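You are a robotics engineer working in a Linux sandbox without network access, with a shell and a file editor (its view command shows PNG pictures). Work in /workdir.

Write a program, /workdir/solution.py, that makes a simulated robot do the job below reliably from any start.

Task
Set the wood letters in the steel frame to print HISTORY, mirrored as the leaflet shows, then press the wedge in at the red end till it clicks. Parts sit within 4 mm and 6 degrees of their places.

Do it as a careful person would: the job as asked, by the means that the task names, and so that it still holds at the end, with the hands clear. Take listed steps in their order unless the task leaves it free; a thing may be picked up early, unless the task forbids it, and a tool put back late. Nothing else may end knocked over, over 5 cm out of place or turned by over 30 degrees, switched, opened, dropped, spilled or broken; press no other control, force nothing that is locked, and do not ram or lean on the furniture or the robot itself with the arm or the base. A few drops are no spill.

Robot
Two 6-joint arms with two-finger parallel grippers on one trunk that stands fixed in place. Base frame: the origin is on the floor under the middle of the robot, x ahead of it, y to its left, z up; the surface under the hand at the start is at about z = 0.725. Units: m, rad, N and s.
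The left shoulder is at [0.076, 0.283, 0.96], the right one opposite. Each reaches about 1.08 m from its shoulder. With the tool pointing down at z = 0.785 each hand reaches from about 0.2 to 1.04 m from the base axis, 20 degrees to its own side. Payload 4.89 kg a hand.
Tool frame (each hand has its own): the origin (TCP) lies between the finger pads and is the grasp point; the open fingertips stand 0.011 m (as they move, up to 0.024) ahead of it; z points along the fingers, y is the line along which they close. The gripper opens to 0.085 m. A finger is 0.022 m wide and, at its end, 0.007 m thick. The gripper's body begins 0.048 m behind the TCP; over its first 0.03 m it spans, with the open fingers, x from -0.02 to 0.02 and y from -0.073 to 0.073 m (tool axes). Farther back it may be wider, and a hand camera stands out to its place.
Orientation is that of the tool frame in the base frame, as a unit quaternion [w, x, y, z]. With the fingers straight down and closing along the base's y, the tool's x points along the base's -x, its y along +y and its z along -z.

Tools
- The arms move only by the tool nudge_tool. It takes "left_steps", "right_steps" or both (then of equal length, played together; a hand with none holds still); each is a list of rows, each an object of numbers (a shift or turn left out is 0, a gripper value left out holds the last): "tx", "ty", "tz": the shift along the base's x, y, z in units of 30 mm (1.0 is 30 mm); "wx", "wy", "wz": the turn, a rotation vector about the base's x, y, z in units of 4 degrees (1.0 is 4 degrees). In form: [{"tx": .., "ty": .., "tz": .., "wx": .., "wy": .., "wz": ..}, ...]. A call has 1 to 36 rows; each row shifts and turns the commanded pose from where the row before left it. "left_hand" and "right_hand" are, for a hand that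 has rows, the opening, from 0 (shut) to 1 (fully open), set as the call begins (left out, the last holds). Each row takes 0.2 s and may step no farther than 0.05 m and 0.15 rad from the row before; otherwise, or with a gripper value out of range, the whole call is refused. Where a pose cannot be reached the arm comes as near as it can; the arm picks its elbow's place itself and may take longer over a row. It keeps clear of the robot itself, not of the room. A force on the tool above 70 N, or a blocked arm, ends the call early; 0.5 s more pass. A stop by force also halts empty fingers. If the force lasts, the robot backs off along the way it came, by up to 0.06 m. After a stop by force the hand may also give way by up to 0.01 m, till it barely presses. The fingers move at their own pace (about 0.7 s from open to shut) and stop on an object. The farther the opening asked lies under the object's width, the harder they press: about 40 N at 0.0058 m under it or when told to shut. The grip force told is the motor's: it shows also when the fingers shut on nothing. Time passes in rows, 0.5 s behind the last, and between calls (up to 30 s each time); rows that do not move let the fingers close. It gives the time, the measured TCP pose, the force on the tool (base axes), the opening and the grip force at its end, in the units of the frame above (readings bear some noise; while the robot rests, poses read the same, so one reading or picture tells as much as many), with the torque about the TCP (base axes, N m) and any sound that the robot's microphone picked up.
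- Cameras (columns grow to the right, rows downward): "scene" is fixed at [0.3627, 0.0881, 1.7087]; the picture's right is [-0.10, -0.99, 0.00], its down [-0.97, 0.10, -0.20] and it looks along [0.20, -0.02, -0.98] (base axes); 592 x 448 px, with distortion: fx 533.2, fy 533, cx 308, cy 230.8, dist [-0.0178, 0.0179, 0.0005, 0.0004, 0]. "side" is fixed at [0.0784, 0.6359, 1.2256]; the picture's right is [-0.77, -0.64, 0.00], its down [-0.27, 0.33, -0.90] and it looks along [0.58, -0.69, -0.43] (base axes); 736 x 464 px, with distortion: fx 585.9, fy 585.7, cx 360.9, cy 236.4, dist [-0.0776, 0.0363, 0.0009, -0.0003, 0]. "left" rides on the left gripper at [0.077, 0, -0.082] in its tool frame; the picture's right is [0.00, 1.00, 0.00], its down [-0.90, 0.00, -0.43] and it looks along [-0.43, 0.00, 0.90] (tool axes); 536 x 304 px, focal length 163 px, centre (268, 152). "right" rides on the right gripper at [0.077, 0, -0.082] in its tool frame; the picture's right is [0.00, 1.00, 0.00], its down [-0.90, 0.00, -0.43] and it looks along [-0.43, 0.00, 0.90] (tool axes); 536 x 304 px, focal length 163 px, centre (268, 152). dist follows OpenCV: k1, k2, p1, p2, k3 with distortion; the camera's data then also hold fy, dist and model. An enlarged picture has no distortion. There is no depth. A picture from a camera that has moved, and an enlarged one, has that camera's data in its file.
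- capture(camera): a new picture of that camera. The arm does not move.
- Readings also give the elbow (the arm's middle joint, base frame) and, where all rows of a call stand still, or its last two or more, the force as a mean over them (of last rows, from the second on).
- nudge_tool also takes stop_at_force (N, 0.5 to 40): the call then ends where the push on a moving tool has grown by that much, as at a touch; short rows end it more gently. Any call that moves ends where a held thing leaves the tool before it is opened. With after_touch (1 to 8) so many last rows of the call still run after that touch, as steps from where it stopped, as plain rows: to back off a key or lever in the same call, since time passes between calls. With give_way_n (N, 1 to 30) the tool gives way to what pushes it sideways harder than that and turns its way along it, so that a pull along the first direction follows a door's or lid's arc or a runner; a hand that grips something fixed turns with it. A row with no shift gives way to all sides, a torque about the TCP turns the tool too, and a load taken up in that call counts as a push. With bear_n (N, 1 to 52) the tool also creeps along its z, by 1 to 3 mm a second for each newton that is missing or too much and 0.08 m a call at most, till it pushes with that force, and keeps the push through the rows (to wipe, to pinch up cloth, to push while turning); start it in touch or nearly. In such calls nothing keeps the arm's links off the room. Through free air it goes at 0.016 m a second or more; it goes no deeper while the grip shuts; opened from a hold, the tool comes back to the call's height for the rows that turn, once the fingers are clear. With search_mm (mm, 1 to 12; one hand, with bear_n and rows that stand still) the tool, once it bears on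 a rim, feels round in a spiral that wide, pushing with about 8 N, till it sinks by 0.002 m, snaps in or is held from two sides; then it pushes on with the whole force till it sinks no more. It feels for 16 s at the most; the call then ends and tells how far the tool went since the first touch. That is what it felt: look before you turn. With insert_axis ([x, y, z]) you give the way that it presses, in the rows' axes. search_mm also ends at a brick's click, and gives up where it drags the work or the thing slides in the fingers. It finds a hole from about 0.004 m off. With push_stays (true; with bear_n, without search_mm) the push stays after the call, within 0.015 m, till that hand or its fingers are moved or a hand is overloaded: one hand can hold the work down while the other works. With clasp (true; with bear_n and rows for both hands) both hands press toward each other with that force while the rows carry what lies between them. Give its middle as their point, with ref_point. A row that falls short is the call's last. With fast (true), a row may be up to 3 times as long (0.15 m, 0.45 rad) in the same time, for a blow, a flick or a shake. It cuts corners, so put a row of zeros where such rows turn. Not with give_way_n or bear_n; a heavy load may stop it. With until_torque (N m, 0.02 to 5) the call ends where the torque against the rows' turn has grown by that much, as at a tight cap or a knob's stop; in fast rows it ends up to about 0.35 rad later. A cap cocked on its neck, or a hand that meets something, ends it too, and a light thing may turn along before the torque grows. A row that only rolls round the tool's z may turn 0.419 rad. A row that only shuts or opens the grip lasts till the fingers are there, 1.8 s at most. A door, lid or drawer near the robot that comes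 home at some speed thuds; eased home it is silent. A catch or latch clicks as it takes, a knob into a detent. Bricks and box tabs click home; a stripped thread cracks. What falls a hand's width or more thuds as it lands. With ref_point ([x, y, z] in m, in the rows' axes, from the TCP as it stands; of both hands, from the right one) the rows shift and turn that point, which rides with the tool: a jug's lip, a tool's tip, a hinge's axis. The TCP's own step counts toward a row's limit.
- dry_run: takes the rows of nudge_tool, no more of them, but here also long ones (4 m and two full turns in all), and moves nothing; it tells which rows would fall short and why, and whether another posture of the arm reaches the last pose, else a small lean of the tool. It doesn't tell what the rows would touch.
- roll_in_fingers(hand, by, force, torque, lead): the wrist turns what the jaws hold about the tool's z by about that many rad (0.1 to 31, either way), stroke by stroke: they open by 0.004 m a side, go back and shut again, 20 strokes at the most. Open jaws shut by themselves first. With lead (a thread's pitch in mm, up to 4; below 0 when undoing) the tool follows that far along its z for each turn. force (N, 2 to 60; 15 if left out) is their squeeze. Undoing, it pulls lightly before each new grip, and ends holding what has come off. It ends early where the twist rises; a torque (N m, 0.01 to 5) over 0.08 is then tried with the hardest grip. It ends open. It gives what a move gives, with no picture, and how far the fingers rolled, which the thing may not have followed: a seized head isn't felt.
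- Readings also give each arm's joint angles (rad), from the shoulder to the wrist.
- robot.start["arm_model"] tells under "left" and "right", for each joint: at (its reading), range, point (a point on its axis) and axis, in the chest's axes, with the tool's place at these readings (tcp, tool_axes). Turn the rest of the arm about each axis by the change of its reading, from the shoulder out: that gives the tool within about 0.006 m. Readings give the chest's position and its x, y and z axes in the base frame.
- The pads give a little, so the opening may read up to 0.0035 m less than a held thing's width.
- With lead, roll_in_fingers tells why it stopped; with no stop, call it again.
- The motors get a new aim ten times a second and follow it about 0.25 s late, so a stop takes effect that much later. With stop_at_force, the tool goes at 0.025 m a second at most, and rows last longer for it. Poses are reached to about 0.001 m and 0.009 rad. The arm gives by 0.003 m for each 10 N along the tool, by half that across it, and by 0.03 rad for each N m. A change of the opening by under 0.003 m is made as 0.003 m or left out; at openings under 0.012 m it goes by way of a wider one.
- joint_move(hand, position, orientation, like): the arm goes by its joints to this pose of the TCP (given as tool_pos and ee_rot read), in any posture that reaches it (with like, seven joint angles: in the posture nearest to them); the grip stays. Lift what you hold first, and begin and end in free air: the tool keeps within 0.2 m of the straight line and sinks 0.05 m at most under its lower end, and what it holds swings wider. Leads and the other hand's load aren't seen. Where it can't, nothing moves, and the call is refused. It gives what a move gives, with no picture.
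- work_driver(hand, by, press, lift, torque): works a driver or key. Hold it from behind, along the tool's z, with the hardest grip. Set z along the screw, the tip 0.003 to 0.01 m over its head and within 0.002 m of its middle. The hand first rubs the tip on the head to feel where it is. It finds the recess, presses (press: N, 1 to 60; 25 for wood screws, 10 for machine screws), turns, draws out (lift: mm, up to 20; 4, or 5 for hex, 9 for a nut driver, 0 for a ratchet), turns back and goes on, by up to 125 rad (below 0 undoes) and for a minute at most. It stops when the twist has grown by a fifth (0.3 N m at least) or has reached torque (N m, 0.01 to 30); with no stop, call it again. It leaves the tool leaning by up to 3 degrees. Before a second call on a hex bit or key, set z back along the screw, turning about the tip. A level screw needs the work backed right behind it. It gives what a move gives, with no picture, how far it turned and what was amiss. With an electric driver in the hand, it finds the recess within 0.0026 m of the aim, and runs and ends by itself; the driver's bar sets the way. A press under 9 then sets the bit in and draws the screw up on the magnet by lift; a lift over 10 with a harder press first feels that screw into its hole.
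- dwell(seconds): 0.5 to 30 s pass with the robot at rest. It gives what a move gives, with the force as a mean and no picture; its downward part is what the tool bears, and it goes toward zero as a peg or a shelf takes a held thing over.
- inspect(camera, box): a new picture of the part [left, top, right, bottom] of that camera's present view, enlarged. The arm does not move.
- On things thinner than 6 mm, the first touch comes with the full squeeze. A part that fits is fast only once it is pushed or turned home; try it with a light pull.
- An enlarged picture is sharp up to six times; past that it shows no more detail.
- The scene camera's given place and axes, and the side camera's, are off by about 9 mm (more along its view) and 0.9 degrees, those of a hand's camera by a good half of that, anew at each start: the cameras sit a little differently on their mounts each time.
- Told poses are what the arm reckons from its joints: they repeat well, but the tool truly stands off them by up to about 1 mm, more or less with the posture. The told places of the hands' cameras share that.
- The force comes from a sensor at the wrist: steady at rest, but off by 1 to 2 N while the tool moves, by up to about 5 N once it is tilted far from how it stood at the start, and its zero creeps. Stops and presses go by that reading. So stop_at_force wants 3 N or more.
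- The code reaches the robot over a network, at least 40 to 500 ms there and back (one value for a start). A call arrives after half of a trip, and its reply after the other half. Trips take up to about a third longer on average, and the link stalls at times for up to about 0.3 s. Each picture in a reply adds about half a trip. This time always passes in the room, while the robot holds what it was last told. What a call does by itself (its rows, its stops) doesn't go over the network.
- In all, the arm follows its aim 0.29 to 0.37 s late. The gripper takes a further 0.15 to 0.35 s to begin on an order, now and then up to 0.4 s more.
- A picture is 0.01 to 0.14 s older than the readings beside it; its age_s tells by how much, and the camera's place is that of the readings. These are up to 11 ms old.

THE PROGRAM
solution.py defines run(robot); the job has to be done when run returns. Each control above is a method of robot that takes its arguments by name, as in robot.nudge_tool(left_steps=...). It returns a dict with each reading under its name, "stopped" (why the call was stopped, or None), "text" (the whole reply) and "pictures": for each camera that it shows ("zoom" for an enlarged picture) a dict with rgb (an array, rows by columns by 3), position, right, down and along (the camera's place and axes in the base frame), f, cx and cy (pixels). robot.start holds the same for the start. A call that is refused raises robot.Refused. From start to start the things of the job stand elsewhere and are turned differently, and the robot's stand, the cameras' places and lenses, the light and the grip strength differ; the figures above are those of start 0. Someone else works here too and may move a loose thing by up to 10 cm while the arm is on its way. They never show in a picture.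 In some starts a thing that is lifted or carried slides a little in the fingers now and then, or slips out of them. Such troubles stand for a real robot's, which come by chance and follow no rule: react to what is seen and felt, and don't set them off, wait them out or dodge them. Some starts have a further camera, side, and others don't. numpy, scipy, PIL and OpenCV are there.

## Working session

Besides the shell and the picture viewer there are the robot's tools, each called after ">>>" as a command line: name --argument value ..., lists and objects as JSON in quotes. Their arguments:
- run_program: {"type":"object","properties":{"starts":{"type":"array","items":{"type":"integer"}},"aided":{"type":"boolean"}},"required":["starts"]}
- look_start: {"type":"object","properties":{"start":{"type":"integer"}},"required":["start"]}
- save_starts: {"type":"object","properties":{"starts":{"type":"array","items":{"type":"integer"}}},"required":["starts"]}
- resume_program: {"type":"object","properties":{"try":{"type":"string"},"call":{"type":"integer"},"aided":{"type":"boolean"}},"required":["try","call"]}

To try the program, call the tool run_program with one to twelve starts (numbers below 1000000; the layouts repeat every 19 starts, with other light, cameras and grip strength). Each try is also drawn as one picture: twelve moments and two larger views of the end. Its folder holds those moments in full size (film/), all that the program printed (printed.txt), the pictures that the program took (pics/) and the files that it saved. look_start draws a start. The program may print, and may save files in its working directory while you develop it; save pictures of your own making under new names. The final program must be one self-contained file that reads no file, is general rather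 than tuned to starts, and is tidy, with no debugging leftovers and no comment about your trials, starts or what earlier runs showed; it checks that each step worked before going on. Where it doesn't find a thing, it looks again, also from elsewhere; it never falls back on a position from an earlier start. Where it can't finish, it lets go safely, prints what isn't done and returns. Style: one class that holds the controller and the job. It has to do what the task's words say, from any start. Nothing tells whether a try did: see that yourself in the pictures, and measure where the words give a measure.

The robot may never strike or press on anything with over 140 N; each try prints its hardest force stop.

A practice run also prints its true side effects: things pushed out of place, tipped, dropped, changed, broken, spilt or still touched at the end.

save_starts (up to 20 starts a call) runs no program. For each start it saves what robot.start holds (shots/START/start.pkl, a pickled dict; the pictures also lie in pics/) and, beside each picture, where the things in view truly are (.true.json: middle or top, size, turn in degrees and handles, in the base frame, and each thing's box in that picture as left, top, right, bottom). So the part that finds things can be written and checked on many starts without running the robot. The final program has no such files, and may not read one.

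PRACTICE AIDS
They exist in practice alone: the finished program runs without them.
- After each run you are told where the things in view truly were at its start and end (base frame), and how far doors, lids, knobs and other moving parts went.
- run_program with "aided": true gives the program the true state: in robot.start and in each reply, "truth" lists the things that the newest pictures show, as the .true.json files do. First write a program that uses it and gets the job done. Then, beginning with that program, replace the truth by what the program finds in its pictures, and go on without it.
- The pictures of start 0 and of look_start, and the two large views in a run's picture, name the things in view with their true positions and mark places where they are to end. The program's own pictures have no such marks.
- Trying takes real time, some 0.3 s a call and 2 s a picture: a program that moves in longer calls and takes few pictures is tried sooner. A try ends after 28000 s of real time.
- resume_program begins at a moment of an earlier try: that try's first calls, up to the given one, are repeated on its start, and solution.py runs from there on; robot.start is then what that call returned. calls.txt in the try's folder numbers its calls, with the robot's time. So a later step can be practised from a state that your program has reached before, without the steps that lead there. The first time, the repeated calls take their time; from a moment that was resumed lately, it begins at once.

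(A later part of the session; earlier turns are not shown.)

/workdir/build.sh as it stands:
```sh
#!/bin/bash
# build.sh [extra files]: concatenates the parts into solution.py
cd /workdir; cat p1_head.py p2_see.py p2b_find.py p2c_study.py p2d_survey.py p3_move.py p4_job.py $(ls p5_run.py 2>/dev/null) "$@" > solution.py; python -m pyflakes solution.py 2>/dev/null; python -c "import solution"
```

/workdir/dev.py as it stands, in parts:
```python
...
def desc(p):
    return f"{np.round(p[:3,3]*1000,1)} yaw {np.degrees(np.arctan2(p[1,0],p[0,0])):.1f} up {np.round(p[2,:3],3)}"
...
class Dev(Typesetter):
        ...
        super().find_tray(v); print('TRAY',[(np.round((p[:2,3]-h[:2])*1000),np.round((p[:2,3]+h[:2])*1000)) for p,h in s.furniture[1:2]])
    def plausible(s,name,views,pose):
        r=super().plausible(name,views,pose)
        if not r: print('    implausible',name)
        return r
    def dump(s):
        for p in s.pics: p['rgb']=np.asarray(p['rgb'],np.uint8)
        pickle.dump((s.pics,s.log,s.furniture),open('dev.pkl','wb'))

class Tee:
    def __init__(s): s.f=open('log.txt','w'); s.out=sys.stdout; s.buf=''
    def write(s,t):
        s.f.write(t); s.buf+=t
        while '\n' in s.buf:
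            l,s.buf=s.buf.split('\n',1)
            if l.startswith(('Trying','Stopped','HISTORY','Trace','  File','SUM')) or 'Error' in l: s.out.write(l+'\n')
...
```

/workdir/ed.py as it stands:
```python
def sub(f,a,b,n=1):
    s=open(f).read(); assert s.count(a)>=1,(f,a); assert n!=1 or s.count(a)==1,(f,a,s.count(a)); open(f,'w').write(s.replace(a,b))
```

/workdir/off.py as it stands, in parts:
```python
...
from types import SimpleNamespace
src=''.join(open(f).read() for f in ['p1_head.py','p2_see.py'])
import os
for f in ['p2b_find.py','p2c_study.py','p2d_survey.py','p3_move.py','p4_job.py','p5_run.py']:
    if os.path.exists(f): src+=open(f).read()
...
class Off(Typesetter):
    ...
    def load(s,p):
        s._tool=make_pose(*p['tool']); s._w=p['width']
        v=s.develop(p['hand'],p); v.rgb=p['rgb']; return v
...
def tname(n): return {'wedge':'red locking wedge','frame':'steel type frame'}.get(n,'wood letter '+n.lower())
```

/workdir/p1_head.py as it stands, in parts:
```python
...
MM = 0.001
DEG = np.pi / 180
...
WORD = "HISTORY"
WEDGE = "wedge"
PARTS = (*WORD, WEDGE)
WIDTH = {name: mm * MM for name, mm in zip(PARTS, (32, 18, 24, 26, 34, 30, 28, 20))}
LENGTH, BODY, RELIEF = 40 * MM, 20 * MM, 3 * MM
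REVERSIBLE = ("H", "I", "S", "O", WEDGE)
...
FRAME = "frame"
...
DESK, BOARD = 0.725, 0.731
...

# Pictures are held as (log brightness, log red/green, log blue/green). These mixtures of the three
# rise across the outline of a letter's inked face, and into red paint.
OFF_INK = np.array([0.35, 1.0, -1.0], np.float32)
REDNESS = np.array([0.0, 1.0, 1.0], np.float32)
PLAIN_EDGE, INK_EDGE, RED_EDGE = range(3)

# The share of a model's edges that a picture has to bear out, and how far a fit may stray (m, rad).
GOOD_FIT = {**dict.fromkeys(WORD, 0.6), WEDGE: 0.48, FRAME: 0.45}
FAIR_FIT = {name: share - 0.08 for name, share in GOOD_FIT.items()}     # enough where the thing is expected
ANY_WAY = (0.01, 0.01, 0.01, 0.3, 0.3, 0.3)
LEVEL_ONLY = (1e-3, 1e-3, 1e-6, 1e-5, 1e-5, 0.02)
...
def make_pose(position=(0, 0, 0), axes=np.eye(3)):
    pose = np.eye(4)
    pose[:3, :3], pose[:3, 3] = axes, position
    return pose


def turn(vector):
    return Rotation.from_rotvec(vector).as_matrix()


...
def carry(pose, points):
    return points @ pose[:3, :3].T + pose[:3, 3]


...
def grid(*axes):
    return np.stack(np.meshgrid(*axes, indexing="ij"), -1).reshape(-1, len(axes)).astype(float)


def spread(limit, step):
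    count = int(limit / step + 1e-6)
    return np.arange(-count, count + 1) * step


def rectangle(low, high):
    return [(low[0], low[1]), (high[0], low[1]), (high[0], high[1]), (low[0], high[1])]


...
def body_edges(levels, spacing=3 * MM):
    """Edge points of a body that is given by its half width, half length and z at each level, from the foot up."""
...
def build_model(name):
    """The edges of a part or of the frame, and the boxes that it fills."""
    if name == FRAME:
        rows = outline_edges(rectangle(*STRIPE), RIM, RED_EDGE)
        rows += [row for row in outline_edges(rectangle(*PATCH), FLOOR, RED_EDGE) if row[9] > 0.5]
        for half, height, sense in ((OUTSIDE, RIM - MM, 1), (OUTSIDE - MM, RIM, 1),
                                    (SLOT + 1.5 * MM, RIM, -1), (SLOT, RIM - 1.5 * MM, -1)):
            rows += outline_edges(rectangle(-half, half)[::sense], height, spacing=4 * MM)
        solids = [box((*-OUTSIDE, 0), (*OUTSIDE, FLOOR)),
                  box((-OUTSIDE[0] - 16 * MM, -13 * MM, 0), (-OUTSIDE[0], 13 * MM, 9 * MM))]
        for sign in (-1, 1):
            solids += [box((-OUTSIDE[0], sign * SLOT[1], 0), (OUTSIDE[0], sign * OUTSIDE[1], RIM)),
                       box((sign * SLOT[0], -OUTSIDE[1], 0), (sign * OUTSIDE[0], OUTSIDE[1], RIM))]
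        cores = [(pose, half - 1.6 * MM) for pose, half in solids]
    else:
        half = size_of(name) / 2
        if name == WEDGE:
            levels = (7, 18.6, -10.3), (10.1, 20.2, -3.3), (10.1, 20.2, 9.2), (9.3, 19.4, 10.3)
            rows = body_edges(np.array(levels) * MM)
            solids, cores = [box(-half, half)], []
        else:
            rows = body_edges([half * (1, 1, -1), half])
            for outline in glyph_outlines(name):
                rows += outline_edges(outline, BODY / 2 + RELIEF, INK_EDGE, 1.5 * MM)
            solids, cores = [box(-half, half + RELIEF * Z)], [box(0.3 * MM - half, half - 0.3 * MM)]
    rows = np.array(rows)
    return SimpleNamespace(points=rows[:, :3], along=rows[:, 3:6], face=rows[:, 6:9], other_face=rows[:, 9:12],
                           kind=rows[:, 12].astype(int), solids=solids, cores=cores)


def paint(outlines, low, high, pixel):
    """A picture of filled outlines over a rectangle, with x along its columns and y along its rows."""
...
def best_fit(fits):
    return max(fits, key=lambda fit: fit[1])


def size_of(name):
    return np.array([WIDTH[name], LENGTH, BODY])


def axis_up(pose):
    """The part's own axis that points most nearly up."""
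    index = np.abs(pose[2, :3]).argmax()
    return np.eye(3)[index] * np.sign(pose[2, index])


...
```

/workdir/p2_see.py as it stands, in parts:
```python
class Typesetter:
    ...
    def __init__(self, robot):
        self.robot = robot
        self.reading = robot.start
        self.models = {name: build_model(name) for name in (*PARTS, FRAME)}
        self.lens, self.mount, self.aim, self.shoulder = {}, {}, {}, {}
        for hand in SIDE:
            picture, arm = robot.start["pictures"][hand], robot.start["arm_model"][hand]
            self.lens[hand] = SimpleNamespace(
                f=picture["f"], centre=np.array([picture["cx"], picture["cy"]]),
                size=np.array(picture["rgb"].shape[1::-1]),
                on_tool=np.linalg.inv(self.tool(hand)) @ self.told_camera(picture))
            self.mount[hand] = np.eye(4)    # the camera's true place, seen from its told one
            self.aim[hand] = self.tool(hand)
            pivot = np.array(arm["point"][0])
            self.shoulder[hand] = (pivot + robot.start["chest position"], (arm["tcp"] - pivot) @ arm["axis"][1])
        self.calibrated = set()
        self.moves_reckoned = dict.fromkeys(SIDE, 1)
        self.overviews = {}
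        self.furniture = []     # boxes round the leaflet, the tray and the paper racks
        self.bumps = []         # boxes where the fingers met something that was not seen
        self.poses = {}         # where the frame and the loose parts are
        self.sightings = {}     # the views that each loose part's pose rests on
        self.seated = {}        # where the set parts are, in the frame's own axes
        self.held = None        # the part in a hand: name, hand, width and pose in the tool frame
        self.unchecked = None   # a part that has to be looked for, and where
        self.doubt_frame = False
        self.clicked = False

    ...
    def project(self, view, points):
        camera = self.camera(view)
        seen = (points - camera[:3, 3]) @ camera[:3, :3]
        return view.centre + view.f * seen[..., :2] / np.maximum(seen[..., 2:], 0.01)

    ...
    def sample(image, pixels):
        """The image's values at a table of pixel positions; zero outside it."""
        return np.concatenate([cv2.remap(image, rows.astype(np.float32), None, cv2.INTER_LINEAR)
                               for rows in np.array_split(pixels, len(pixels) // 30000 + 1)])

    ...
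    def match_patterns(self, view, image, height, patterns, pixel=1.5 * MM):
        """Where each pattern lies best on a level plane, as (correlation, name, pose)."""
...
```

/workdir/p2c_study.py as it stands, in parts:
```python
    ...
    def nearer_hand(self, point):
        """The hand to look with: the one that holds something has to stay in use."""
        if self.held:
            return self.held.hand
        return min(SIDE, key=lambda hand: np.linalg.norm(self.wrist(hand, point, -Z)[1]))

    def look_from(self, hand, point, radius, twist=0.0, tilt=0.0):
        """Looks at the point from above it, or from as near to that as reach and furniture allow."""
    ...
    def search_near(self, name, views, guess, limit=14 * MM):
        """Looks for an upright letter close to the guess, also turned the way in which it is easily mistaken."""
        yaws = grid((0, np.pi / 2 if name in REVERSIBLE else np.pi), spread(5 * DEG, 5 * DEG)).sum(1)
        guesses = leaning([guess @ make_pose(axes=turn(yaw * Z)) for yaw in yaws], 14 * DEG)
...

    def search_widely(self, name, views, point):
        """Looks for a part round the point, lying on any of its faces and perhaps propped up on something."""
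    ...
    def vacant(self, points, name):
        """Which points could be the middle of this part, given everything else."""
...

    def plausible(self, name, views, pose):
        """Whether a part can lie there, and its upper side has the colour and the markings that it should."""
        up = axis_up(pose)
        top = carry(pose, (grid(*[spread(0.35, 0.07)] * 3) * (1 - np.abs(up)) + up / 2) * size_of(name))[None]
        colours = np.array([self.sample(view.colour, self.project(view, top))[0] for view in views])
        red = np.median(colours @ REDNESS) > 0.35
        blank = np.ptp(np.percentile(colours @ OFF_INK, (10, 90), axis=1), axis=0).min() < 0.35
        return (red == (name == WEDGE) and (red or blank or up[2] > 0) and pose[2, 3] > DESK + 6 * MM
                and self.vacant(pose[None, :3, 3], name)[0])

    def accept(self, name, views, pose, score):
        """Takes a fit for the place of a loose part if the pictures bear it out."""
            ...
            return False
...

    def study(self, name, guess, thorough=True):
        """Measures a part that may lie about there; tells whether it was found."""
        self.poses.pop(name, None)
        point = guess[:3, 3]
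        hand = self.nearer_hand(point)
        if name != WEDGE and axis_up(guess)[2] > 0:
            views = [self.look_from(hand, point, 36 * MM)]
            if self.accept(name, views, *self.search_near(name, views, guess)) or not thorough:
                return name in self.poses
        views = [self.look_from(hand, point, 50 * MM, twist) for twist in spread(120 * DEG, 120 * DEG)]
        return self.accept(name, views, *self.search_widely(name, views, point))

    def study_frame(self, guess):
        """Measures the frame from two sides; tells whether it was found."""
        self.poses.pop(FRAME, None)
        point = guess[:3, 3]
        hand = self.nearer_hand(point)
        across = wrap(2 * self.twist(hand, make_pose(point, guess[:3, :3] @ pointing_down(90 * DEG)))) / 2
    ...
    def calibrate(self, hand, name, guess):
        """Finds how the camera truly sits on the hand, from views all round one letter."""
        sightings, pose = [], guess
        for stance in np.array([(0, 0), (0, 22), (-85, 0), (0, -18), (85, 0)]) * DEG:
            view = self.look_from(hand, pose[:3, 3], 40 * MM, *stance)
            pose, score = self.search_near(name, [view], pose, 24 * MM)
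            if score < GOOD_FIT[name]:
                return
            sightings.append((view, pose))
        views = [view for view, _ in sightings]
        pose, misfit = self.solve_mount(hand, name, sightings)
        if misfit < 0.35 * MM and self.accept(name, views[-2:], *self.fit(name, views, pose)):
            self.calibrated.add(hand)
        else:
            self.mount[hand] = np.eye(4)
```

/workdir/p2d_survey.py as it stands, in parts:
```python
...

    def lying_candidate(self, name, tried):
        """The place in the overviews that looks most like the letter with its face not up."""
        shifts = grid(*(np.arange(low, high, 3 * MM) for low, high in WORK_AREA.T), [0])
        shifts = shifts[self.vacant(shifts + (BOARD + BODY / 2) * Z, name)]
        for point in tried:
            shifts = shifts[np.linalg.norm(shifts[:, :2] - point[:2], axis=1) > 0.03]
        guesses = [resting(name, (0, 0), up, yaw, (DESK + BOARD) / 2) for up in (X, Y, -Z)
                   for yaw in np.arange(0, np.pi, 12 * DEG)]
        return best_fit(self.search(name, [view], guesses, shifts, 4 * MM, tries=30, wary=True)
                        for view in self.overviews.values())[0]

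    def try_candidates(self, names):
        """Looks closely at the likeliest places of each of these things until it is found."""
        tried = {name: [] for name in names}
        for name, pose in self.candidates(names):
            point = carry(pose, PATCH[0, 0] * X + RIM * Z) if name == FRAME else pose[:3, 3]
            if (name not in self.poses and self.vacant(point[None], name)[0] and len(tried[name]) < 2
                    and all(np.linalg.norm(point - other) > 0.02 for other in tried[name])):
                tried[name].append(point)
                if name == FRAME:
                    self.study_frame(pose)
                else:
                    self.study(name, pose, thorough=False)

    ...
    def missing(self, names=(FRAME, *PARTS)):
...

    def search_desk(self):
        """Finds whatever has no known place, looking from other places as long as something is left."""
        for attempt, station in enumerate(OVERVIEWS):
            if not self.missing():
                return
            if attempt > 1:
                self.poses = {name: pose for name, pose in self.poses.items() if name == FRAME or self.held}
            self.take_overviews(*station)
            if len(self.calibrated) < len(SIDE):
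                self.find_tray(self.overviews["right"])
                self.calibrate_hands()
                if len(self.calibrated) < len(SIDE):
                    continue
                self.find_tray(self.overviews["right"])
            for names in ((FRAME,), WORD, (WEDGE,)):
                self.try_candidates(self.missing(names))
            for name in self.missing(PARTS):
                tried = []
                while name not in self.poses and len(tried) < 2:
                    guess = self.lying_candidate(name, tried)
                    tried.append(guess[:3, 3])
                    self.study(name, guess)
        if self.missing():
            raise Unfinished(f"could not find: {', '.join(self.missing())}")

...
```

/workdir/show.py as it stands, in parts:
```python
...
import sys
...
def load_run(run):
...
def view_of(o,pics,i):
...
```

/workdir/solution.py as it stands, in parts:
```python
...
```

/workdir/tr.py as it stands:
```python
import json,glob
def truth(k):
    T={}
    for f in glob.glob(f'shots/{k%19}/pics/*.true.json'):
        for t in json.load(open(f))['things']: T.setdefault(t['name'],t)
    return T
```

```bash
cd /workdir
python - <<'EOF'
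from ed import sub
sub('p1_head.py','LENGTH, BODY, RELIEF = 40 * MM, 20 * MM, 3 * MM','LENGTH, BODY, RELIEF = 40 * MM, 20.4 * MM, 3 * MM')
sub('p1_head.py','rows = body_edges([half * (1, 1, -1), half])','rows = body_edges((half + 0.1 * MM * (X + Y)) * [(1, 1, -1), (1, 1, 1)])')
sub('p1_head.py','''# The share of a model's edges that a picture has to bear out, and how far a fit may stray (m, rad).
GOOD_FIT = {**dict.fromkeys(WORD, 0.6), WEDGE: 0.48, FRAME: 0.45}
FAIR_FIT = {name: share - 0.08 for name, share in GOOD_FIT.items()}     # enough where the thing is expected
''','''# How far a fit may stray from its guess (m, rad).
''')
sub('p1_head.py','''def size_of(name):''','''def borne_out(name, pose, score, allowance=0.0):
    """Whether a fit has found enough of the model's edges; an inked face shows more of them than bare wood."""
    if pose is None:
        return False
    return score + allowance >= (0.45 if name == FRAME else 0.6 if name in WORD and axis_up(pose)[2] > 0 else 0.52)


def size_of(name):''')
EOF
grep -n "GOOD_FIT\|FAIR_FIT" p*.py dev.py
```

```text
p2c_study.py:37:            if len(shifts) and best_fit(fits)[1] < GOOD_FIT[name] + 0.08:
p2c_study.py:59:        if score < GOOD_FIT[name] or not self.plausible(name, views, pose):
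p2c_study.py:88:        if score >= GOOD_FIT[FRAME]:
p2c_study.py:98:            if score < GOOD_FIT[name]:
p4_job.py:105:        if score < FAIR_FIT[name] or np.linalg.norm(pose[:2, 3] - known[:2, 3]) > 3.5 * MM:
p4_job.py:133:        if score >= FAIR_FIT[held.name]:
p4_job.py:135:        return score >= FAIR_FIT[held.name]
p4_job.py:195:        if score >= FAIR_FIT[FRAME]:
p4_job.py:197:        return score >= FAIR_FIT[FRAME]
p4_job.py:217:        return score >= FAIR_FIT[name] and self.note_if_seated(name, pose)
```

```bash
cd /workdir && python - <<'EOF'
from ed import sub
sub('p1_head.py','''def borne_out(name, pose, score, allowance=0.0):
    """Whether a fit has found enough of the model's edges; an inked face shows more of them than bare wood."""
    if pose is None:
        return False
    return score + allowance >= (0.45 if name == FRAME else 0.6 if name in WORD and axis_up(pose)[2] > 0 else 0.52)
''','''def borne_out(name, pose, score, allowance=0.0):
    """Whether a fit has found enough of the model's edges; an inked face shows more of them than bare wood."""
    if not score:
        return False
    return score + allowance >= (0.45 if name == FRAME else 0.6 if name in WORD and axis_up(pose)[2] > 0 else 0.52)
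''')
sub('p1_head.py','''# How far a fit may stray from its guess (m, rad).
''','''EXPECTED = 0.08     # so much less of a model's edges will do where the thing is known to be

# How far a fit may stray from its guess (m, rad).
''')
sub('p2c_study.py','if len(shifts) and best_fit(fits)[1] < GOOD_FIT[name] + 0.08:','if len(shifts) and not borne_out(name, *best_fit(fits), -EXPECTED):')
sub('p2c_study.py','if score < GOOD_FIT[name] or not self.plausible','if not borne_out(name, pose, score) or not self.plausible')
sub('p2c_study.py','if score >= GOOD_FIT[FRAME]:','if borne_out(FRAME, pose, score):')
sub('p2c_study.py','if score < GOOD_FIT[name]:','if not borne_out(name, pose, score):')
sub('p4_job.py','if score < FAIR_FIT[name] or np','if not borne_out(name, pose, score, EXPECTED) or np')
sub('p4_job.py','''        if score >= FAIR_FIT[held.name]:
            held.grip = np.linalg.inv(tool) @ pose
        return score >= FAIR_FIT[held.name]
''','''        if seen := borne_out(held.name, pose, score, EXPECTED):
            held.grip = np.linalg.inv(tool) @ pose
        return seen
''')
sub('p4_job.py','''        if score >= FAIR_FIT[FRAME]:
            self.poses[FRAME] = pose
        return score >= FAIR_FIT[FRAME]
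''','''        if seen := borne_out(FRAME, pose, score, EXPECTED):
            self.poses[FRAME] = pose
        return seen
''')
sub('p4_job.py','return score >= FAIR_FIT[name] and self','return borne_out(name, pose, score, EXPECTED) and self')
EOF
cat > l4.py <<'EOF'
from show import *
from tr import truth
pics,log,furn=load_run('012_start36'); o=Off(); o.furniture=furn
T=truth(17); print(T['wood letter i'])
for i in (2,3,31,32,41,42,65,66):
    v=view_of(o,pics,i); o.poses=dict(pics[40]['poses']); o.mount={h:m.copy() for h,m in log[-1][4].items()}
    half=np.array([12,19])*MM
    ref=[]
    for n,p in o.poses.items():
        if n in WORD and n!='frame':
            pts=carry(p,grid(spread(WIDTH[n]/2-2*MM,MM),spread(18*MM,MM),[BODY/2]))
            px=o.project(v,pts)
            if np.all((px>0)&(px<v.size)):
                c=o.sample(v.colour,px[None])[0]; k=c@OFF_INK; ref.append(c[k>np.percentile(k,75)].mean(0))
    print('ref',np.round(np.median(ref,0),2) if ref else None)
    M=o.match_patterns(v,v.colour@np.array((1,-1/3,-1/3),np.float32),BOARD+BODY,{'I':([rectangle(-half,half)],-half-9*MM,half+9*MM)})
    M.sort(key=lambda m:-m[0]); out=[]
    for s,n,p in M:
        c=p[:3,3]-10*MM*Z
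        if o.vacant(c[None],'I')[0] and all(np.linalg.norm(c-d)>.025 for _,d,_ in out):
            col=np.median(o.sample(v.colour,o.project(v,carry(p,grid(spread(6*MM,2*MM),spread(12*MM,2*MM),[0])))[None])[0],0)
            out.append((s,c,col))
    for s,c,col in out[:5]: print('   ',i,round(s,2),np.round(c[:2]*1000),np.round(col,2))
EOF
python l4.py
```

```text
{'name': 'wood letter i', 'centre': [0.459, -0.153, 0.734], 'size': [0.018, 0.04, 0.023], 'yaw': -169.0, 'tilt': 90, 'foot_top_z': [0.725, 0.743], 'box': [382, 266, 394, 281]}
ref [ 5.04  0.16 -0.27]
    2 0.73 [691. 361.] [ 5.38  0.03 -0.01]
    2 0.7 [614. -49.] [ 5.2   0.04 -0.03]
    2 0.69 [614.  53.] [ 5.17  0.04 -0.03]
    2 0.61 [490. -86.] [ 5.09 -0.16 -0.06]
    2 0.56 [ 609. -115.] [ 4.71 -0.16 -0.07]
ref [ 5.08  0.14 -0.24]
    3 0.77 [ 464. -157.] [ 5.43  0.08 -0.17]
    3 0.69 [616. -69.] [5.33 0.   0.01]
    3 0.68 [614.  33.] [5.33 0.   0.01]
    3 0.62 [ 678. -279.] [ 4.61  0.39 -0.32]
    3 0.61 [ 669. -222.] [ 4.53  0.38 -0.3 ]
ref [ 5.12  0.17 -0.27]
    31 0.75 [ 459. -149.] [ 5.38  0.12 -0.2 ]
    31 0.71 [611.  47.] [ 5.24  0.04 -0.03]
    31 0.7 [610. -54.] [ 5.25  0.04 -0.02]
    31 0.63 [485. -88.] [ 5.15 -0.16 -0.05]
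    31 0.61 [485. -62.] [ 5.14 -0.16 -0.05]
ref [ 5.04  0.12 -0.24]
    32 0.72 [ 463. -152.] [ 5.35  0.08 -0.16]
    32 0.71 [614. -61.] [5.23 0.   0.01]
    32 0.69 [681. 343.] [ 5.01 -0.02  0.04]
    32 0.67 [613.  41.] [5.22 0.   0.01]
    32 0.65 [ 665. -215.] [ 4.46  0.35 -0.25]
ref [ 5.07  0.17 -0.27]
    41 0.74 [691. 364.] [ 5.42  0.03 -0.01]
    41 0.7 [614. -45.] [ 5.24  0.04 -0.03]
    41 0.68 [616.  59.] [ 5.25  0.04 -0.03]
    41 0.6 [491.   7.] [ 5.08 -0.16 -0.05]
ref [ 5.07  0.12 -0.24]
    42 0.68 [614. -76.] [5.34 0.01 0.01]
    42 0.66 [614.  26.] [5.36 0.   0.01]
    42 0.51 [ 577. -227.] [ 4.9  -0.19 -0.02]
ref [ 5.04  0.16 -0.25]
    65 0.76 [689. 362.] [ 5.39  0.03 -0.01]
    65 0.7 [611.  56.] [ 5.19  0.04 -0.03]
    65 0.7 [611. -46.] [ 5.19  0.04 -0.03]
    65 0.63 [488. -82.] [ 5.09 -0.16 -0.05]
    65 0.62 [488.   1.] [ 5.03 -0.16 -0.05]
ref [ 4.94  0.12 -0.22]
    66 0.7 [613. -70.] [5.25 0.   0.01]
    66 0.69 [ 461. -156.] [ 5.36  0.08 -0.16]
    66 0.69 [611.  32.] [5.25 0.   0.01]
    66 0.66 [695. -66.] [5.07 0.01 0.06]
    66 0.62 [ 664. -227.] [ 4.51  0.34 -0.21]
```

```bash
cd /workdir && python - <<'EOF'
from ed import sub
sub('p2c_study.py','''        point = guess[:3, 3]
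        hand = self.nearer_hand(point)
        if name != WEDGE and axis_up(guess)[2] > 0:
            views = [self.look_from(hand, point, 36 * MM)]
            if self.accept(name, views, *self.search_near(name, views, guess)) or not thorough:
                return name in self.poses
        views = [self.look_from(hand, point, 50 * MM, twist) for twist in spread(120 * DEG, 120 * DEG)]
        return self.accept(name, views, *self.search_widely(name, views, point))
''','''        point = guess[:3, 3]
        if name != WEDGE and axis_up(guess)[2] > 0:
            views = [self.look_from(self.nearer_hand(point), point, 36 * MM)]
            if self.accept(name, views, *self.search_near(name, views, guess)) or not thorough:
                return name in self.poses
        return self.identify([name], point)

    def identify(self, names, point):
        """Looks at a place from three sides; tells whether one of these parts lies there, any way up."""
        views = [self.look_from(self.nearer_hand(point), point, 50 * MM, twist * DEG) for twist in (-120, 0, 120)]
        fits = {name: self.search_widely(name, views, point) for name in names}
        name = max(fits, key=lambda name: fits[name][1])
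        return self.accept(name, views, *fits[name])
''')
s=open('p2d_survey.py').read()
a=s.index('    def lying_candidate'); b=s.index('    def try_candidates')
s=s[:a]+'''    def bare_blocks(self):
        """Places in the overviews that look like a letter that does not show its face, best first."""
        half, matches = np.array([12, 19]) * MM, []
        shape = {"block": ([rectangle(-half, half)], -half - 9 * MM, half + 9 * MM)}
        middle = grid(spread(6 * MM, 2 * MM), spread(8 * MM, 2 * MM), [0])[None]
        for view in self.overviews.values():
            for score, _, pose in self.match_patterns(view, view.colour @ GREEN, BOARD + BODY, shape):
                hue = np.median(self.sample(view.colour, self.project(view, carry(pose, middle)))[0], axis=0)[1:]
                matches.append((score - np.linalg.norm(hue - WOOD_HUE), pose[:3, 3] - BODY / 2 * Z))
        return [point for score, point in sorted(matches, key=lambda match: -match[0]) if score > 0.35]

    def try_bare_blocks(self):
        """Looks closely at the likeliest of those places as long as a letter is missing."""
        tried = []
        for point in self.bare_blocks():
            if (self.missing(WORD) and len(tried) <= len(self.missing(WORD)) and self.vacant(point[None], None)[0]
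                    and all(np.linalg.norm(point - other) > 0.025 for other in tried)
                    and not self.identify(self.missing(WORD), point)):
                tried.append(point)

'''+s[b:]
open('p2d_survey.py','w').write(s)
sub('p2d_survey.py','''            for name in self.missing(PARTS):
                tried = []
                while name not in self.poses and len(tried) < 2:
                    guess = self.lying_candidate(name, tried)
                    tried.append(guess[:3, 3])
                    self.study(name, guess)
''','''            if self.missing(WORD):
                self.try_bare_blocks()
''')
sub('p1_head.py','''# Pictures are held as (log brightness, log red/green, log blue/green). These mixtures of the three
# rise across the outline of a letter's inked face, and into red paint.
OFF_INK = np.array([0.35, 1.0, -1.0], np.float32)
REDNESS = np.array([0.0, 1.0, 1.0], np.float32)
''','''# Pictures are held as (log brightness, log red/green, log blue/green). These mixtures of the three
# rise across the outline of a letter's inked face, into red paint, and from the desk to bare wood.
OFF_INK, REDNESS, GREEN = np.array([(0.35, 1, -1), (0, 1, 1), (1, -1 / 3, -1 / 3)], np.float32)
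WOOD_HUE = (0.11, -0.2)
''')
EOF
cat > l5.py <<'EOF'
from show import *
from tr import truth
import glob
for run in ('010_start17','010_start18','010_start1/','010_start2','010_start3','010_start7','010_start10','010_start16'):
    f=glob.glob(f'runs/{run.rstrip("/")}/dev.pkl')[0]; D=pickle.load(open(f,'rb')); pics=D[0]; k=int(run.rstrip('/').split('start')[1]); T=truth(k)
    o=Off(); o.overviews={}
    for i in (0,2):
        v=o.load(pics[i]); o.overviews[v.hand]=v
    hs=[]
    for n in WORD:
        t=T[tname(n)]; p=make_pose(t['centre'],turn(t['yaw']*DEG*Z))
        for v in o.overviews.values():
            px=o.project(v,carry(p,grid(spread(WIDTH[n]/2-2*MM,MM),spread(18*MM,MM),[BODY/2])))
            if np.all((px>0)&(px<v.size)):
                c=o.sample(v.colour,px[None])[0]; kk=c[:,0]; hs.append(c[kk>np.percentile(kk,85)].mean(0))
    print(run,np.round(np.median(hs,0),2))
    out=[]
    for p in o.bare_blocks():
        if all(np.linalg.norm(p-q)>.025 for q in out): out.append(p)
    def near(p):
        n=min(T,key=lambda n:np.linalg.norm(np.array(T[n].get('centre',[9,9,9]))[:2]-p[:2])); return n[-8:],round(np.linalg.norm(np.array(T[n]['centre'])[:2]-p[:2])*1000)
    print('   ',[near(p) for p in out[:10]])
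EOF
python l5.py
```

```text
010_start17 [ 5.05  0.12 -0.27]
    [('letter i', 4), ('letter s', 148), ('f papers', 110), ('letter o', 148), ('pe frame', 95), ('pe frame', 81), ('letter t', 90), ('letter o', 196), ('letter y', 184), ('pe frame', 83)]
010_start18 [ 5.1   0.1  -0.25]
    [('f papers', 114), ('e folder', 133), ('letter s', 150), ('e folder', 116), ('letter o', 140), ('e folder', 193), ('letter o', 182), ('letter t', 95), (' leaflet', 77), (' leaflet', 140)]
010_start1/ [ 5.28  0.06 -0.21]
    [('e folder', 114), ('letter o', 141), ('letter o', 157), ('pe frame', 78), ('letter s', 114), ('letter o', 173), ('pe frame', 97), ('letter t', 34), ('letter s', 164), ('letter t', 128)]
010_start2 [ 4.94  0.2  -0.32]
    [('f papers', 123), ('f papers', 118), ('et diary', 39), ('et diary', 20), ('letter i', 82), ('letter r', 52), ('f papers', 78), ('letter t', 82), ('letter y', 178), ('letter s', 137)]
010_start3 [ 5.04  0.06 -0.26]
    [('et diary', 30), ('et diary', 28), ('e folder', 122), ('letter t', 43), ('f papers', 115), ('letter s', 83), ('pe board', 72), ('letter t', 103)]
010_start7 [ 5.03  0.1  -0.29]
    [('letter s', 147), ('f papers', 111), ('e folder', 122), ('letter o', 144), ('ng wedge', 36), ('letter o', 179), ('pe board', 67), ('letter t', 77), ('letter t', 109), ('letter y', 178)]
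010_start10 [ 5.3   0.05 -0.14]
    [('f papers', 130), ('f papers', 126), ('e folder', 206), ('letter o', 128), ('pe frame', 99), (' leaflet', 140), ('pe frame', 74), ('pe frame', 67)]
010_start16 [ 4.9   0.18 -0.28]
    [('e folder', 120), ('pe board', 66), ('et diary', 39), ('pe frame', 71), ('et diary', 9), ('letter t', 16), ('letter t', 75), ('letter y', 170), ('letter r', 58), ('letter y', 39)]
```

```bash
cd /workdir && python - <<'EOF'
from ed import sub
sub('p2c_study.py','''    def plausible(self, name, views, pose):
        """Whether a part can lie there, and its upper side has the colour and the markings that it should."""
        up = axis_up(pose)
        top = carry(pose, (grid(*[spread(0.35, 0.07)] * 3) * (1 - np.abs(up)) + up / 2) * size_of(name))[None]
        colours = np.array([self.sample(view.colour, self.project(view, top))[0] for view in views])
        red = np.median(colours @ REDNESS) > 0.35
        blank = np.ptp(np.percentile(colours @ OFF_INK, (10, 90), axis=1), axis=0).min() < 0.35
        return (red == (name == WEDGE) and (red or blank or up[2] > 0) and pose[2, 3] > DESK + 6 * MM
''','''    def upper_side(self, name, view, pose):
        """The colours that a view shows on the upper side of a part."""
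        up = axis_up(pose)
        points = carry(pose, (grid(*[spread(0.35, 0.07)] * 3) * (1 - np.abs(up)) + up / 2) * size_of(name))
        return self.sample(view.colour, self.project(view, points[None]))[0]

    def plausible(self, name, views, pose):
        """Whether a part can lie there, and its upper side has the colour and the markings that it should."""
        colours = np.array([self.upper_side(name, view, pose) for view in views])
        red = np.median(colours @ REDNESS) > 0.35
        blank = np.ptp(np.percentile(colours @ OFF_INK, (10, 90), axis=1), axis=0).min() < 0.35
        return (red == (name == WEDGE) and (red or blank or axis_up(pose)[2] > 0) and pose[2, 3] > DESK + 6 * MM
''')
sub('p2c_study.py','''            self.calibrated.add(hand)
''','''            colours = self.upper_side(name, views[0], pose)
            self.wood_hue[hand] = colours[colours[:, 0] >= np.percentile(colours[:, 0], 90), 1:].mean(0)
            self.calibrated.add(hand)
''')
sub('p2d_survey.py','hue - WOOD_HUE','hue - self.wood_hue[view.hand]')
sub('p1_head.py','WOOD_HUE = (0.11, -0.2)\n','')
sub('p1_head.py','''        self.calibrated = set()
''','''        self.calibrated = set()
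        self.wood_hue = {}      # bare wood as each hand's camera shows it
''')
sub('dev.py','''    def plausible(s,name,views,pose):
        r=super().plausible(name,views,pose)
        if not r: print('    implausible',name)
        return r
''','''    def plausible(s,name,views,pose):
        r=super().plausible(name,views,pose)
        if not r and not s.depth: print('    implausible',name)
        return r
    def calibrate(s,hand,*a):
        super().calibrate(hand,*a); print('    wood',s.wood_hue.get(hand))
    def identify(s,names,point):
        print('IDENTIFY',names,np.round(point*1000)); return super().identify(names,point)
''')
EOF
./build.sh dev.py && echo ok
```

```text
okTraceback (most recent call last):
  File "<stdin>", line 30, in <module>
  File "/workdir/ed.py", line 2, in sub
    s=open(f).read(); assert s.count(a)>=1,(f,a); assert n!=1 or s.count(a)==1,(f,a,s.count(a)); open(f,'w').write(s.replace(a,b))
                             ^^^^^^^^^^^^^
AssertionError: ('p1_head.py', '        self.calibrated = set()\n')
```

>>> run_program --starts '[55,56,40,49]'

```text
start 55: the program ran to its end; ended at 38 s after 20 calls; force stops 0; side effects: none; picture: runs/016_start55/film.png
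truly, at the start (base frame, m): steel type frame middle [0.552, 0.0, 0.738], turned -90.0 degrees; wood letter h middle [0.465, 0.18, 0.741], turned 155.0 degrees; wood letter i middle [0.459, -0.153, 0.734], turned -169.0 degrees; wood letter s middle [0.6, -0.25, 0.743], turned -95.0 degrees; wood letter t middle [0.661, 0.17, 0.74], turned 143.0 degrees; wood letter o middle [0.6, 0.246, 0.743], turned 0.0 degrees; wood letter r middle [0.518, 0.247, 0.743], turned 90.0 degrees; wood letter y middle [0.602, -0.182, 0.743], turned 180.0 degrees; red locking wedge middle [0.533, -0.213, 0.741], turned 93.0 degrees; wood type leaflet middle [0.811, -0.072, 0.858], turned -92.0 degrees; pocket diary middle [0.727, 0.376, 0.733], turned -75.0 degrees; wood type board middle [0.56, 0.0, 0.728], turned -90.0 degrees; disc player play key middle [0.881, 0.235, 0.765], slid to -0.0 (shut 0.0, open 0.002); folded glasses middle [0.93, 0.355, 0.787], turned -60.0 degrees; in tray middle [0.57, -0.462, 0.747], turned -90.0 degrees; black folder middle [0.867, -0.434, 0.96], turned -90.0 degrees
truly, at the end (base frame, m): steel type frame middle [0.552, 0.0, 0.738], turned -90.0 degrees; wood letter h middle [0.465, 0.18, 0.741], turned 155.0 degrees; wood letter i middle [0.459, -0.153, 0.734], turned -169.0 degrees; wood letter s middle [0.6, -0.25, 0.743], turned -95.0 degrees; wood letter t middle [0.661, 0.17, 0.74], turned 143.0 degrees; wood letter o middle [0.6, 0.246, 0.743], turned 0.0 degrees; wood letter r middle [0.518, 0.247, 0.743], turned 90.0 degrees; wood letter y middle [0.602, -0.182, 0.743], turned 180.0 degrees; red locking wedge middle [0.533, -0.213, 0.741], turned 93.0 degrees; wood type board middle [0.56, 0.0, 0.728], turned -90.0 degrees; pocket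 diary middle [0.727, 0.376, 0.733], turned -75.0 degrees; mouse mat middle [0.4, 0.735, 0.726], turned -58.0 degrees; disc player play key middle [0.881, 0.235, 0.765], slid to -0.0 (shut 0.0, open 0.002); wood type leaflet middle [0.811, -0.072, 0.858], turned -92.0 degrees
truly, parts that move: disc player play key slides from 0 (shut) to 2 (open) mm: -0 at the start, -0 to -0 on the way, -0 at the end; disc player lid turns from 0 (shut) to 75 (open) degrees: -0 at the start, -0 to -0 on the way, -0 at the end; radio tuning dial turns from 0 (shut) to 280 (open) degrees: 35 at the start, 35 to 35 on the way, 35 at the end
Traceback (most recent call last):
  File "solution.py", line 1382, in run
  File "solution.py", line 1301, in run
  File "solution.py", line 1273, in work
  File "solution.py", line 1244, in catch_up
  File "solution.py", line 813, in search_desk
  File "solution.py", line 797, in calibrate_hands
  File "solution.py", line 697, in calibrate
AttributeError: 'Dev' object has no attribute 'wood_hue'
SUM cpu 10

start 56: the program ran to its end; ended at 38 s after 20 calls; force stops 0; side effects: none; picture: runs/016_start56/film.png
truly, at the start (base frame, m): steel type frame middle [0.507, 0.049, 0.738], turned 2.0 degrees; wood letter h middle [0.564, 0.174, 0.743], turned -4.0 degrees; wood letter i middle [0.518, -0.18, 0.743], turned -90.0 degrees; wood letter s middle [0.6, -0.25, 0.743], turned -95.0 degrees; wood letter t middle [0.677, 0.145, 0.737], turned 68.0 degrees; wood letter o middle [0.6, 0.246, 0.743], turned 0.0 degrees; wood letter r middle [0.518, 0.247, 0.743], turned 90.0 degrees; wood letter y middle [0.602, -0.182, 0.743], turned 180.0 degrees; red locking wedge middle [0.477, -0.305, 0.735], turned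 -105.0 degrees; blue folder middle [0.865, -0.439, 0.986], turned -89.0 degrees; stack of papers middle [0.865, -0.436, 0.973], turned -90.0 degrees; black folder middle [0.867, -0.434, 0.96], turned -90.0 degrees; stack of papers middle [0.865, -0.436, 0.947], turned -91.0 degrees; black folder middle [0.865, -0.435, 0.933], turned -91.0 degrees; stack of papers middle [0.863, -0.437, 0.885], turned -90.0 degrees; stack of papers middle [0.866, -0.438, 0.875], turned -91.0 degrees
truly, at the end (base frame, m): steel type frame middle [0.507, 0.049, 0.738], turned 2.0 degrees; wood letter h middle [0.564, 0.174, 0.743], turned -4.0 degrees; wood letter i middle [0.518, -0.18, 0.743], turned -90.0 degrees; wood letter s middle [0.6, -0.25, 0.743], turned -95.0 degrees; wood letter t middle [0.677, 0.145, 0.737], turned 68.0 degrees; wood letter o middle [0.6, 0.246, 0.743], turned 0.0 degrees; wood letter r middle [0.518, 0.247, 0.743], turned 90.0 degrees; wood letter y middle [0.602, -0.182, 0.743], turned 180.0 degrees; red locking wedge middle [0.477, -0.305, 0.735], turned -105.0 degrees; wood type board middle [0.56, 0.0, 0.728], turned -90.0 degrees; in tray middle [0.57, -0.462, 0.747], turned -90.0 degrees; wood type leaflet middle [0.845, -0.079, 0.858], turned -92.0 degrees; computer mouse middle [0.415, 0.745, 0.746], turned -40.0 degrees; mouse mat middle [0.4, 0.735, 0.726], turned -58.0 degrees; pocket diary middle [0.72, 0.374, 0.733], turned -81.0 degrees; stack of papers middle [0.865, -0.435, 0.811], turned -91.0 degrees
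truly, parts that move: disc player play key slides from 0 (shut) to 2 (open) mm: -0 at the start, -0 to -0 on the way, -0 at the end
Traceback (most recent call last):
  File "solution.py", line 1382, in run
  File "solution.py", line 1301, in run
  File "solution.py", line 1273, in work
  File "solution.py", line 1244, in catch_up
  File "solution.py", line 813, in search_desk
  File "solution.py", line 797, in calibrate_hands
  File "solution.py", line 697, in calibrate
AttributeError: 'Dev' object has no attribute 'wood_hue'
SUM cpu 10

start 40: the program ran to its end; ended at 44 s after 20 calls; force stops 0; side effects: none; picture: runs/016_start40/film.png
truly, at the start (base frame, m): steel type frame middle [0.551, 0.014, 0.738], turned 19.0 degrees; wood letter h middle [0.487, 0.184, 0.743], turned 103.0 degrees; wood letter i middle [0.55, -0.103, 0.743], turned -104.0 degrees; wood letter s middle [0.6, -0.25, 0.743], turned -95.0 degrees; wood letter t middle [0.661, 0.15, 0.737], turned -6.0 degrees; wood letter o middle [0.633, 0.248, 0.743], turned -42.0 degrees; wood letter r middle [0.538, 0.244, 0.743], turned 8.0 degrees; wood letter y middle [0.602, -0.182, 0.743], turned 180.0 degrees; red locking wedge middle [0.54, -0.24, 0.741], turned -34.0 degrees; wood type board middle [0.56, 0.0, 0.728], turned -90.0 degrees; pocket diary middle [0.703, 0.424, 0.733], turned -79.0 degrees; wood type leaflet middle [0.829, -0.037, 0.858], turned -91.0 degrees; disc player play key middle [0.881, 0.235, 0.765], slid to -0.0 (shut 0.0, open 0.002); blue folder middle [0.865, -0.439, 0.986], turned -89.0 degrees; stack of papers middle [0.865, -0.436, 0.973], turned -90.0 degrees; in tray middle [0.57, -0.462, 0.747], turned -90.0 degrees
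truly, at the end (base frame, m): steel type frame middle [0.551, 0.014, 0.738], turned 19.0 degrees; wood letter h middle [0.487, 0.184, 0.743], turned 103.0 degrees; wood letter i middle [0.55, -0.103, 0.743], turned -104.0 degrees; wood letter s middle [0.6, -0.25, 0.743], turned -95.0 degrees; wood letter t middle [0.661, 0.15, 0.737], turned -6.0 degrees; wood letter o middle [0.633, 0.248, 0.743], turned -42.0 degrees; wood letter r middle [0.538, 0.244, 0.743], turned 8.0 degrees; wood letter y middle [0.602, -0.182, 0.743], turned 180.0 degrees; red locking wedge middle [0.54, -0.24, 0.741], turned -34.0 degrees; wood type board middle [0.56, 0.0, 0.728], turned -90.0 degrees; pocket diary middle [0.703, 0.424, 0.733], turned -79.0 degrees; computer mouse middle [0.415, 0.745, 0.746], turned -40.0 degrees; mouse mat middle [0.4, 0.735, 0.726], turned -58.0 degrees; wood type leaflet middle [0.829, -0.037, 0.858], turned -91.0 degrees; disc player play key middle [0.881, 0.235, 0.765], slid to -0.0 (shut 0.0, open 0.002)
truly, parts that move: disc player play key slides from 0 (shut) to 2 (open) mm: -0 at the start, -0 to -0 on the way, -0 at the end
Traceback (most recent call last):
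  File "solution.py", line 1382, in run
  File "solution.py", line 1301, in run
  File "solution.py", line 1273, in work
  File "solution.py", line 1244, in catch_up
  File "solution.py", line 813, in search_desk
  File "solution.py", line 797, in calibrate_hands
  File "solution.py", line 697, in calibrate
AttributeError: 'Dev' object has no attribute 'wood_hue'
SUM cpu 10

start 49: the program ran to its end; ended at 37 s after 20 calls; force stops 0; side effects: none; picture: runs/016_start49/film.png
truly, at the start (base frame, m): steel type frame middle [0.524, -0.012, 0.738], turned -176.0 degrees; wood letter h middle [0.498, 0.18, 0.743], turned -88.0 degrees; wood letter i middle [0.468, -0.152, 0.741], turned -98.0 degrees; wood letter s middle [0.6, -0.25, 0.743], turned -95.0 degrees; wood letter t middle [0.673, 0.137, 0.737], turned 102.0 degrees; wood letter o middle [0.626, 0.278, 0.743], turned 19.0 degrees; wood letter r middle [0.518, 0.247, 0.743], turned 90.0 degrees; wood letter y middle [0.602, -0.182, 0.743], turned 180.0 degrees; red locking wedge middle [0.544, -0.235, 0.741], turned -146.0 degrees; wood type board middle [0.56, 0.0, 0.728], turned -90.0 degrees; wood type leaflet middle [0.826, -0.066, 0.858], turned -87.0 degrees; pocket diary middle [0.691, 0.358, 0.733], turned -89.0 degrees; stack of papers middle [0.865, -0.436, 0.973], turned -90.0 degrees; blue folder middle [0.865, -0.439, 0.986], turned -89.0 degrees; black folder middle [0.867, -0.434, 0.96], turned -90.0 degrees; in tray middle [0.57, -0.462, 0.747], turned -90.0 degrees
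truly, at the end (base frame, m): steel type frame middle [0.524, -0.012, 0.738], turned -176.0 degrees; wood letter h middle [0.498, 0.18, 0.743], turned -88.0 degrees; wood letter i middle [0.468, -0.152, 0.741], turned -98.0 degrees; wood letter s middle [0.6, -0.25, 0.743], turned -95.0 degrees; wood letter t middle [0.673, 0.137, 0.737], turned 102.0 degrees; wood letter o middle [0.626, 0.278, 0.743], turned 19.0 degrees; wood letter r middle [0.518, 0.247, 0.743], turned 90.0 degrees; wood letter y middle [0.602, -0.182, 0.743], turned 180.0 degrees; red locking wedge middle [0.544, -0.235, 0.741], turned -146.0 degrees; wood type board middle [0.56, 0.0, 0.728], turned -90.0 degrees; pocket diary middle [0.691, 0.358, 0.733], turned -89.0 degrees; computer mouse middle [0.415, 0.745, 0.746], turned -40.0 degrees; mouse mat middle [0.4, 0.735, 0.726], turned -58.0 degrees; disc player play key middle [0.881, 0.235, 0.765], slid to -0.0 (shut 0.0, open 0.002); wood type leaflet middle [0.826, -0.066, 0.858], turned -87.0 degrees
truly, parts that move: disc player play key slides from 0 (shut) to 2 (open) mm: -0 at the start, -0 to -0 on the way, -0 at the end
Traceback (most recent call last):
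  File "solution.py", line 1382, in run
  File "solution.py", line 1301, in run
  File "solution.py", line 1273, in work
  File "solution.py", line 1244, in catch_up
  File "solution.py", line 813, in search_desk
  File "solution.py", line 797, in calibrate_hands
  File "solution.py", line 697, in calibrate
AttributeError: 'Dev' object has no attribute 'wood_hue'
SUM cpu 10
```

```bash
cd /workdir && python - <<'EOF'
from ed import sub
sub('p2_see.py','''        self.calibrated = set()
''','''        self.calibrated = set()
        self.wood_hue = {}      # bare wood as each hand's camera shows it
''')
sub('dev.py','''    def plausible(s,name,views,pose):
        r=super().plausible(name,views,pose)
        if not r: print('    implausible',name)
        return r
''','''    def plausible(s,name,views,pose):
        r=super().plausible(name,views,pose)
        if not r and not s.depth: print('    implausible',name)
        return r
    def calibrate(s,hand,*a):
        super().calibrate(hand,*a); print('    wood',s.wood_hue.get(hand))
    def identify(s,names,point):
        print('IDENTIFY',names,np.round(point*1000)); return super().identify(names,point)
''')
EOF
./build.sh dev.py && grep -n "wood_hue\|WOOD_HUE" solution.py; cat > l6.py <<'EOF'
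from show import *
pics,log,furn=load_run('012_start36'); o=Off(); o.furniture=furn
V={}
for i in (2,3): v=view_of(o,pics,i); V[v.hand]=v
o.poses=dict(pics[40]['poses']); o.mount={h:m.copy() for h,m in log[-1][4].items()}
o.overviews=V
for i in (4,9):
    v=view_of(o,pics,i); L=[l for l in log if l[1]==[i]][0]; c=o.upper_side(L[0],v,L[2]); o.wood_hue[v.hand]=c[c[:,0]>=np.percentile(c[:,0],90),1:].mean(0)
print(o.wood_hue)
o.poses=dict(pics[40]['poses']); o.mount={h:m.copy() for h,m in log[-1][4].items()}
o.identify=lambda n,p: print(n,p)
o.try_bare_blocks()
for ids in ((35,36,37),(78,79,80)):
    VV=[view_of(o,pics,i) for i in ids]; t=time.time(); r=o.search_widely('I',VV,np.array([.46,-.155,.74])); print(desc(r[0]),r[1],time.time()-t)
EOF
python l6.py
```

```text
345:        self.wood_hue = {}      # bare wood as each hand's camera shows it
698:            self.wood_hue[hand] = colours[colours[:, 0] >= np.percentile(colours[:, 0], 90), 1:].mean(0)
766:                matches.append((score - np.linalg.norm(hue - self.wood_hue[view.hand]), pose[:3, 3] - BODY / 2 * Z))
1370:        super().calibrate(hand,*a); print('    wood',s.wood_hue.get(hand))
{'right': array([ 0.08427684, -0.2493662 ], dtype=float32), 'left': array([ 0.10926528, -0.19299272], dtype=float32)}
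['I'] [ 0.46445389 -0.15663038  0.7412    ]
['I'] [0.69080355 0.36057662 0.7412    ]
[ 460.5 -152.8  733.3] yaw -168.6 up [ 1.    -0.    -0.018] 0.6438627897952353 4.4024658203125
[ 460.6 -152.8  733.4] yaw 173.8 up [ 1.    -0.008 -0.023] 0.6206691203941872 4.156635522842407
```

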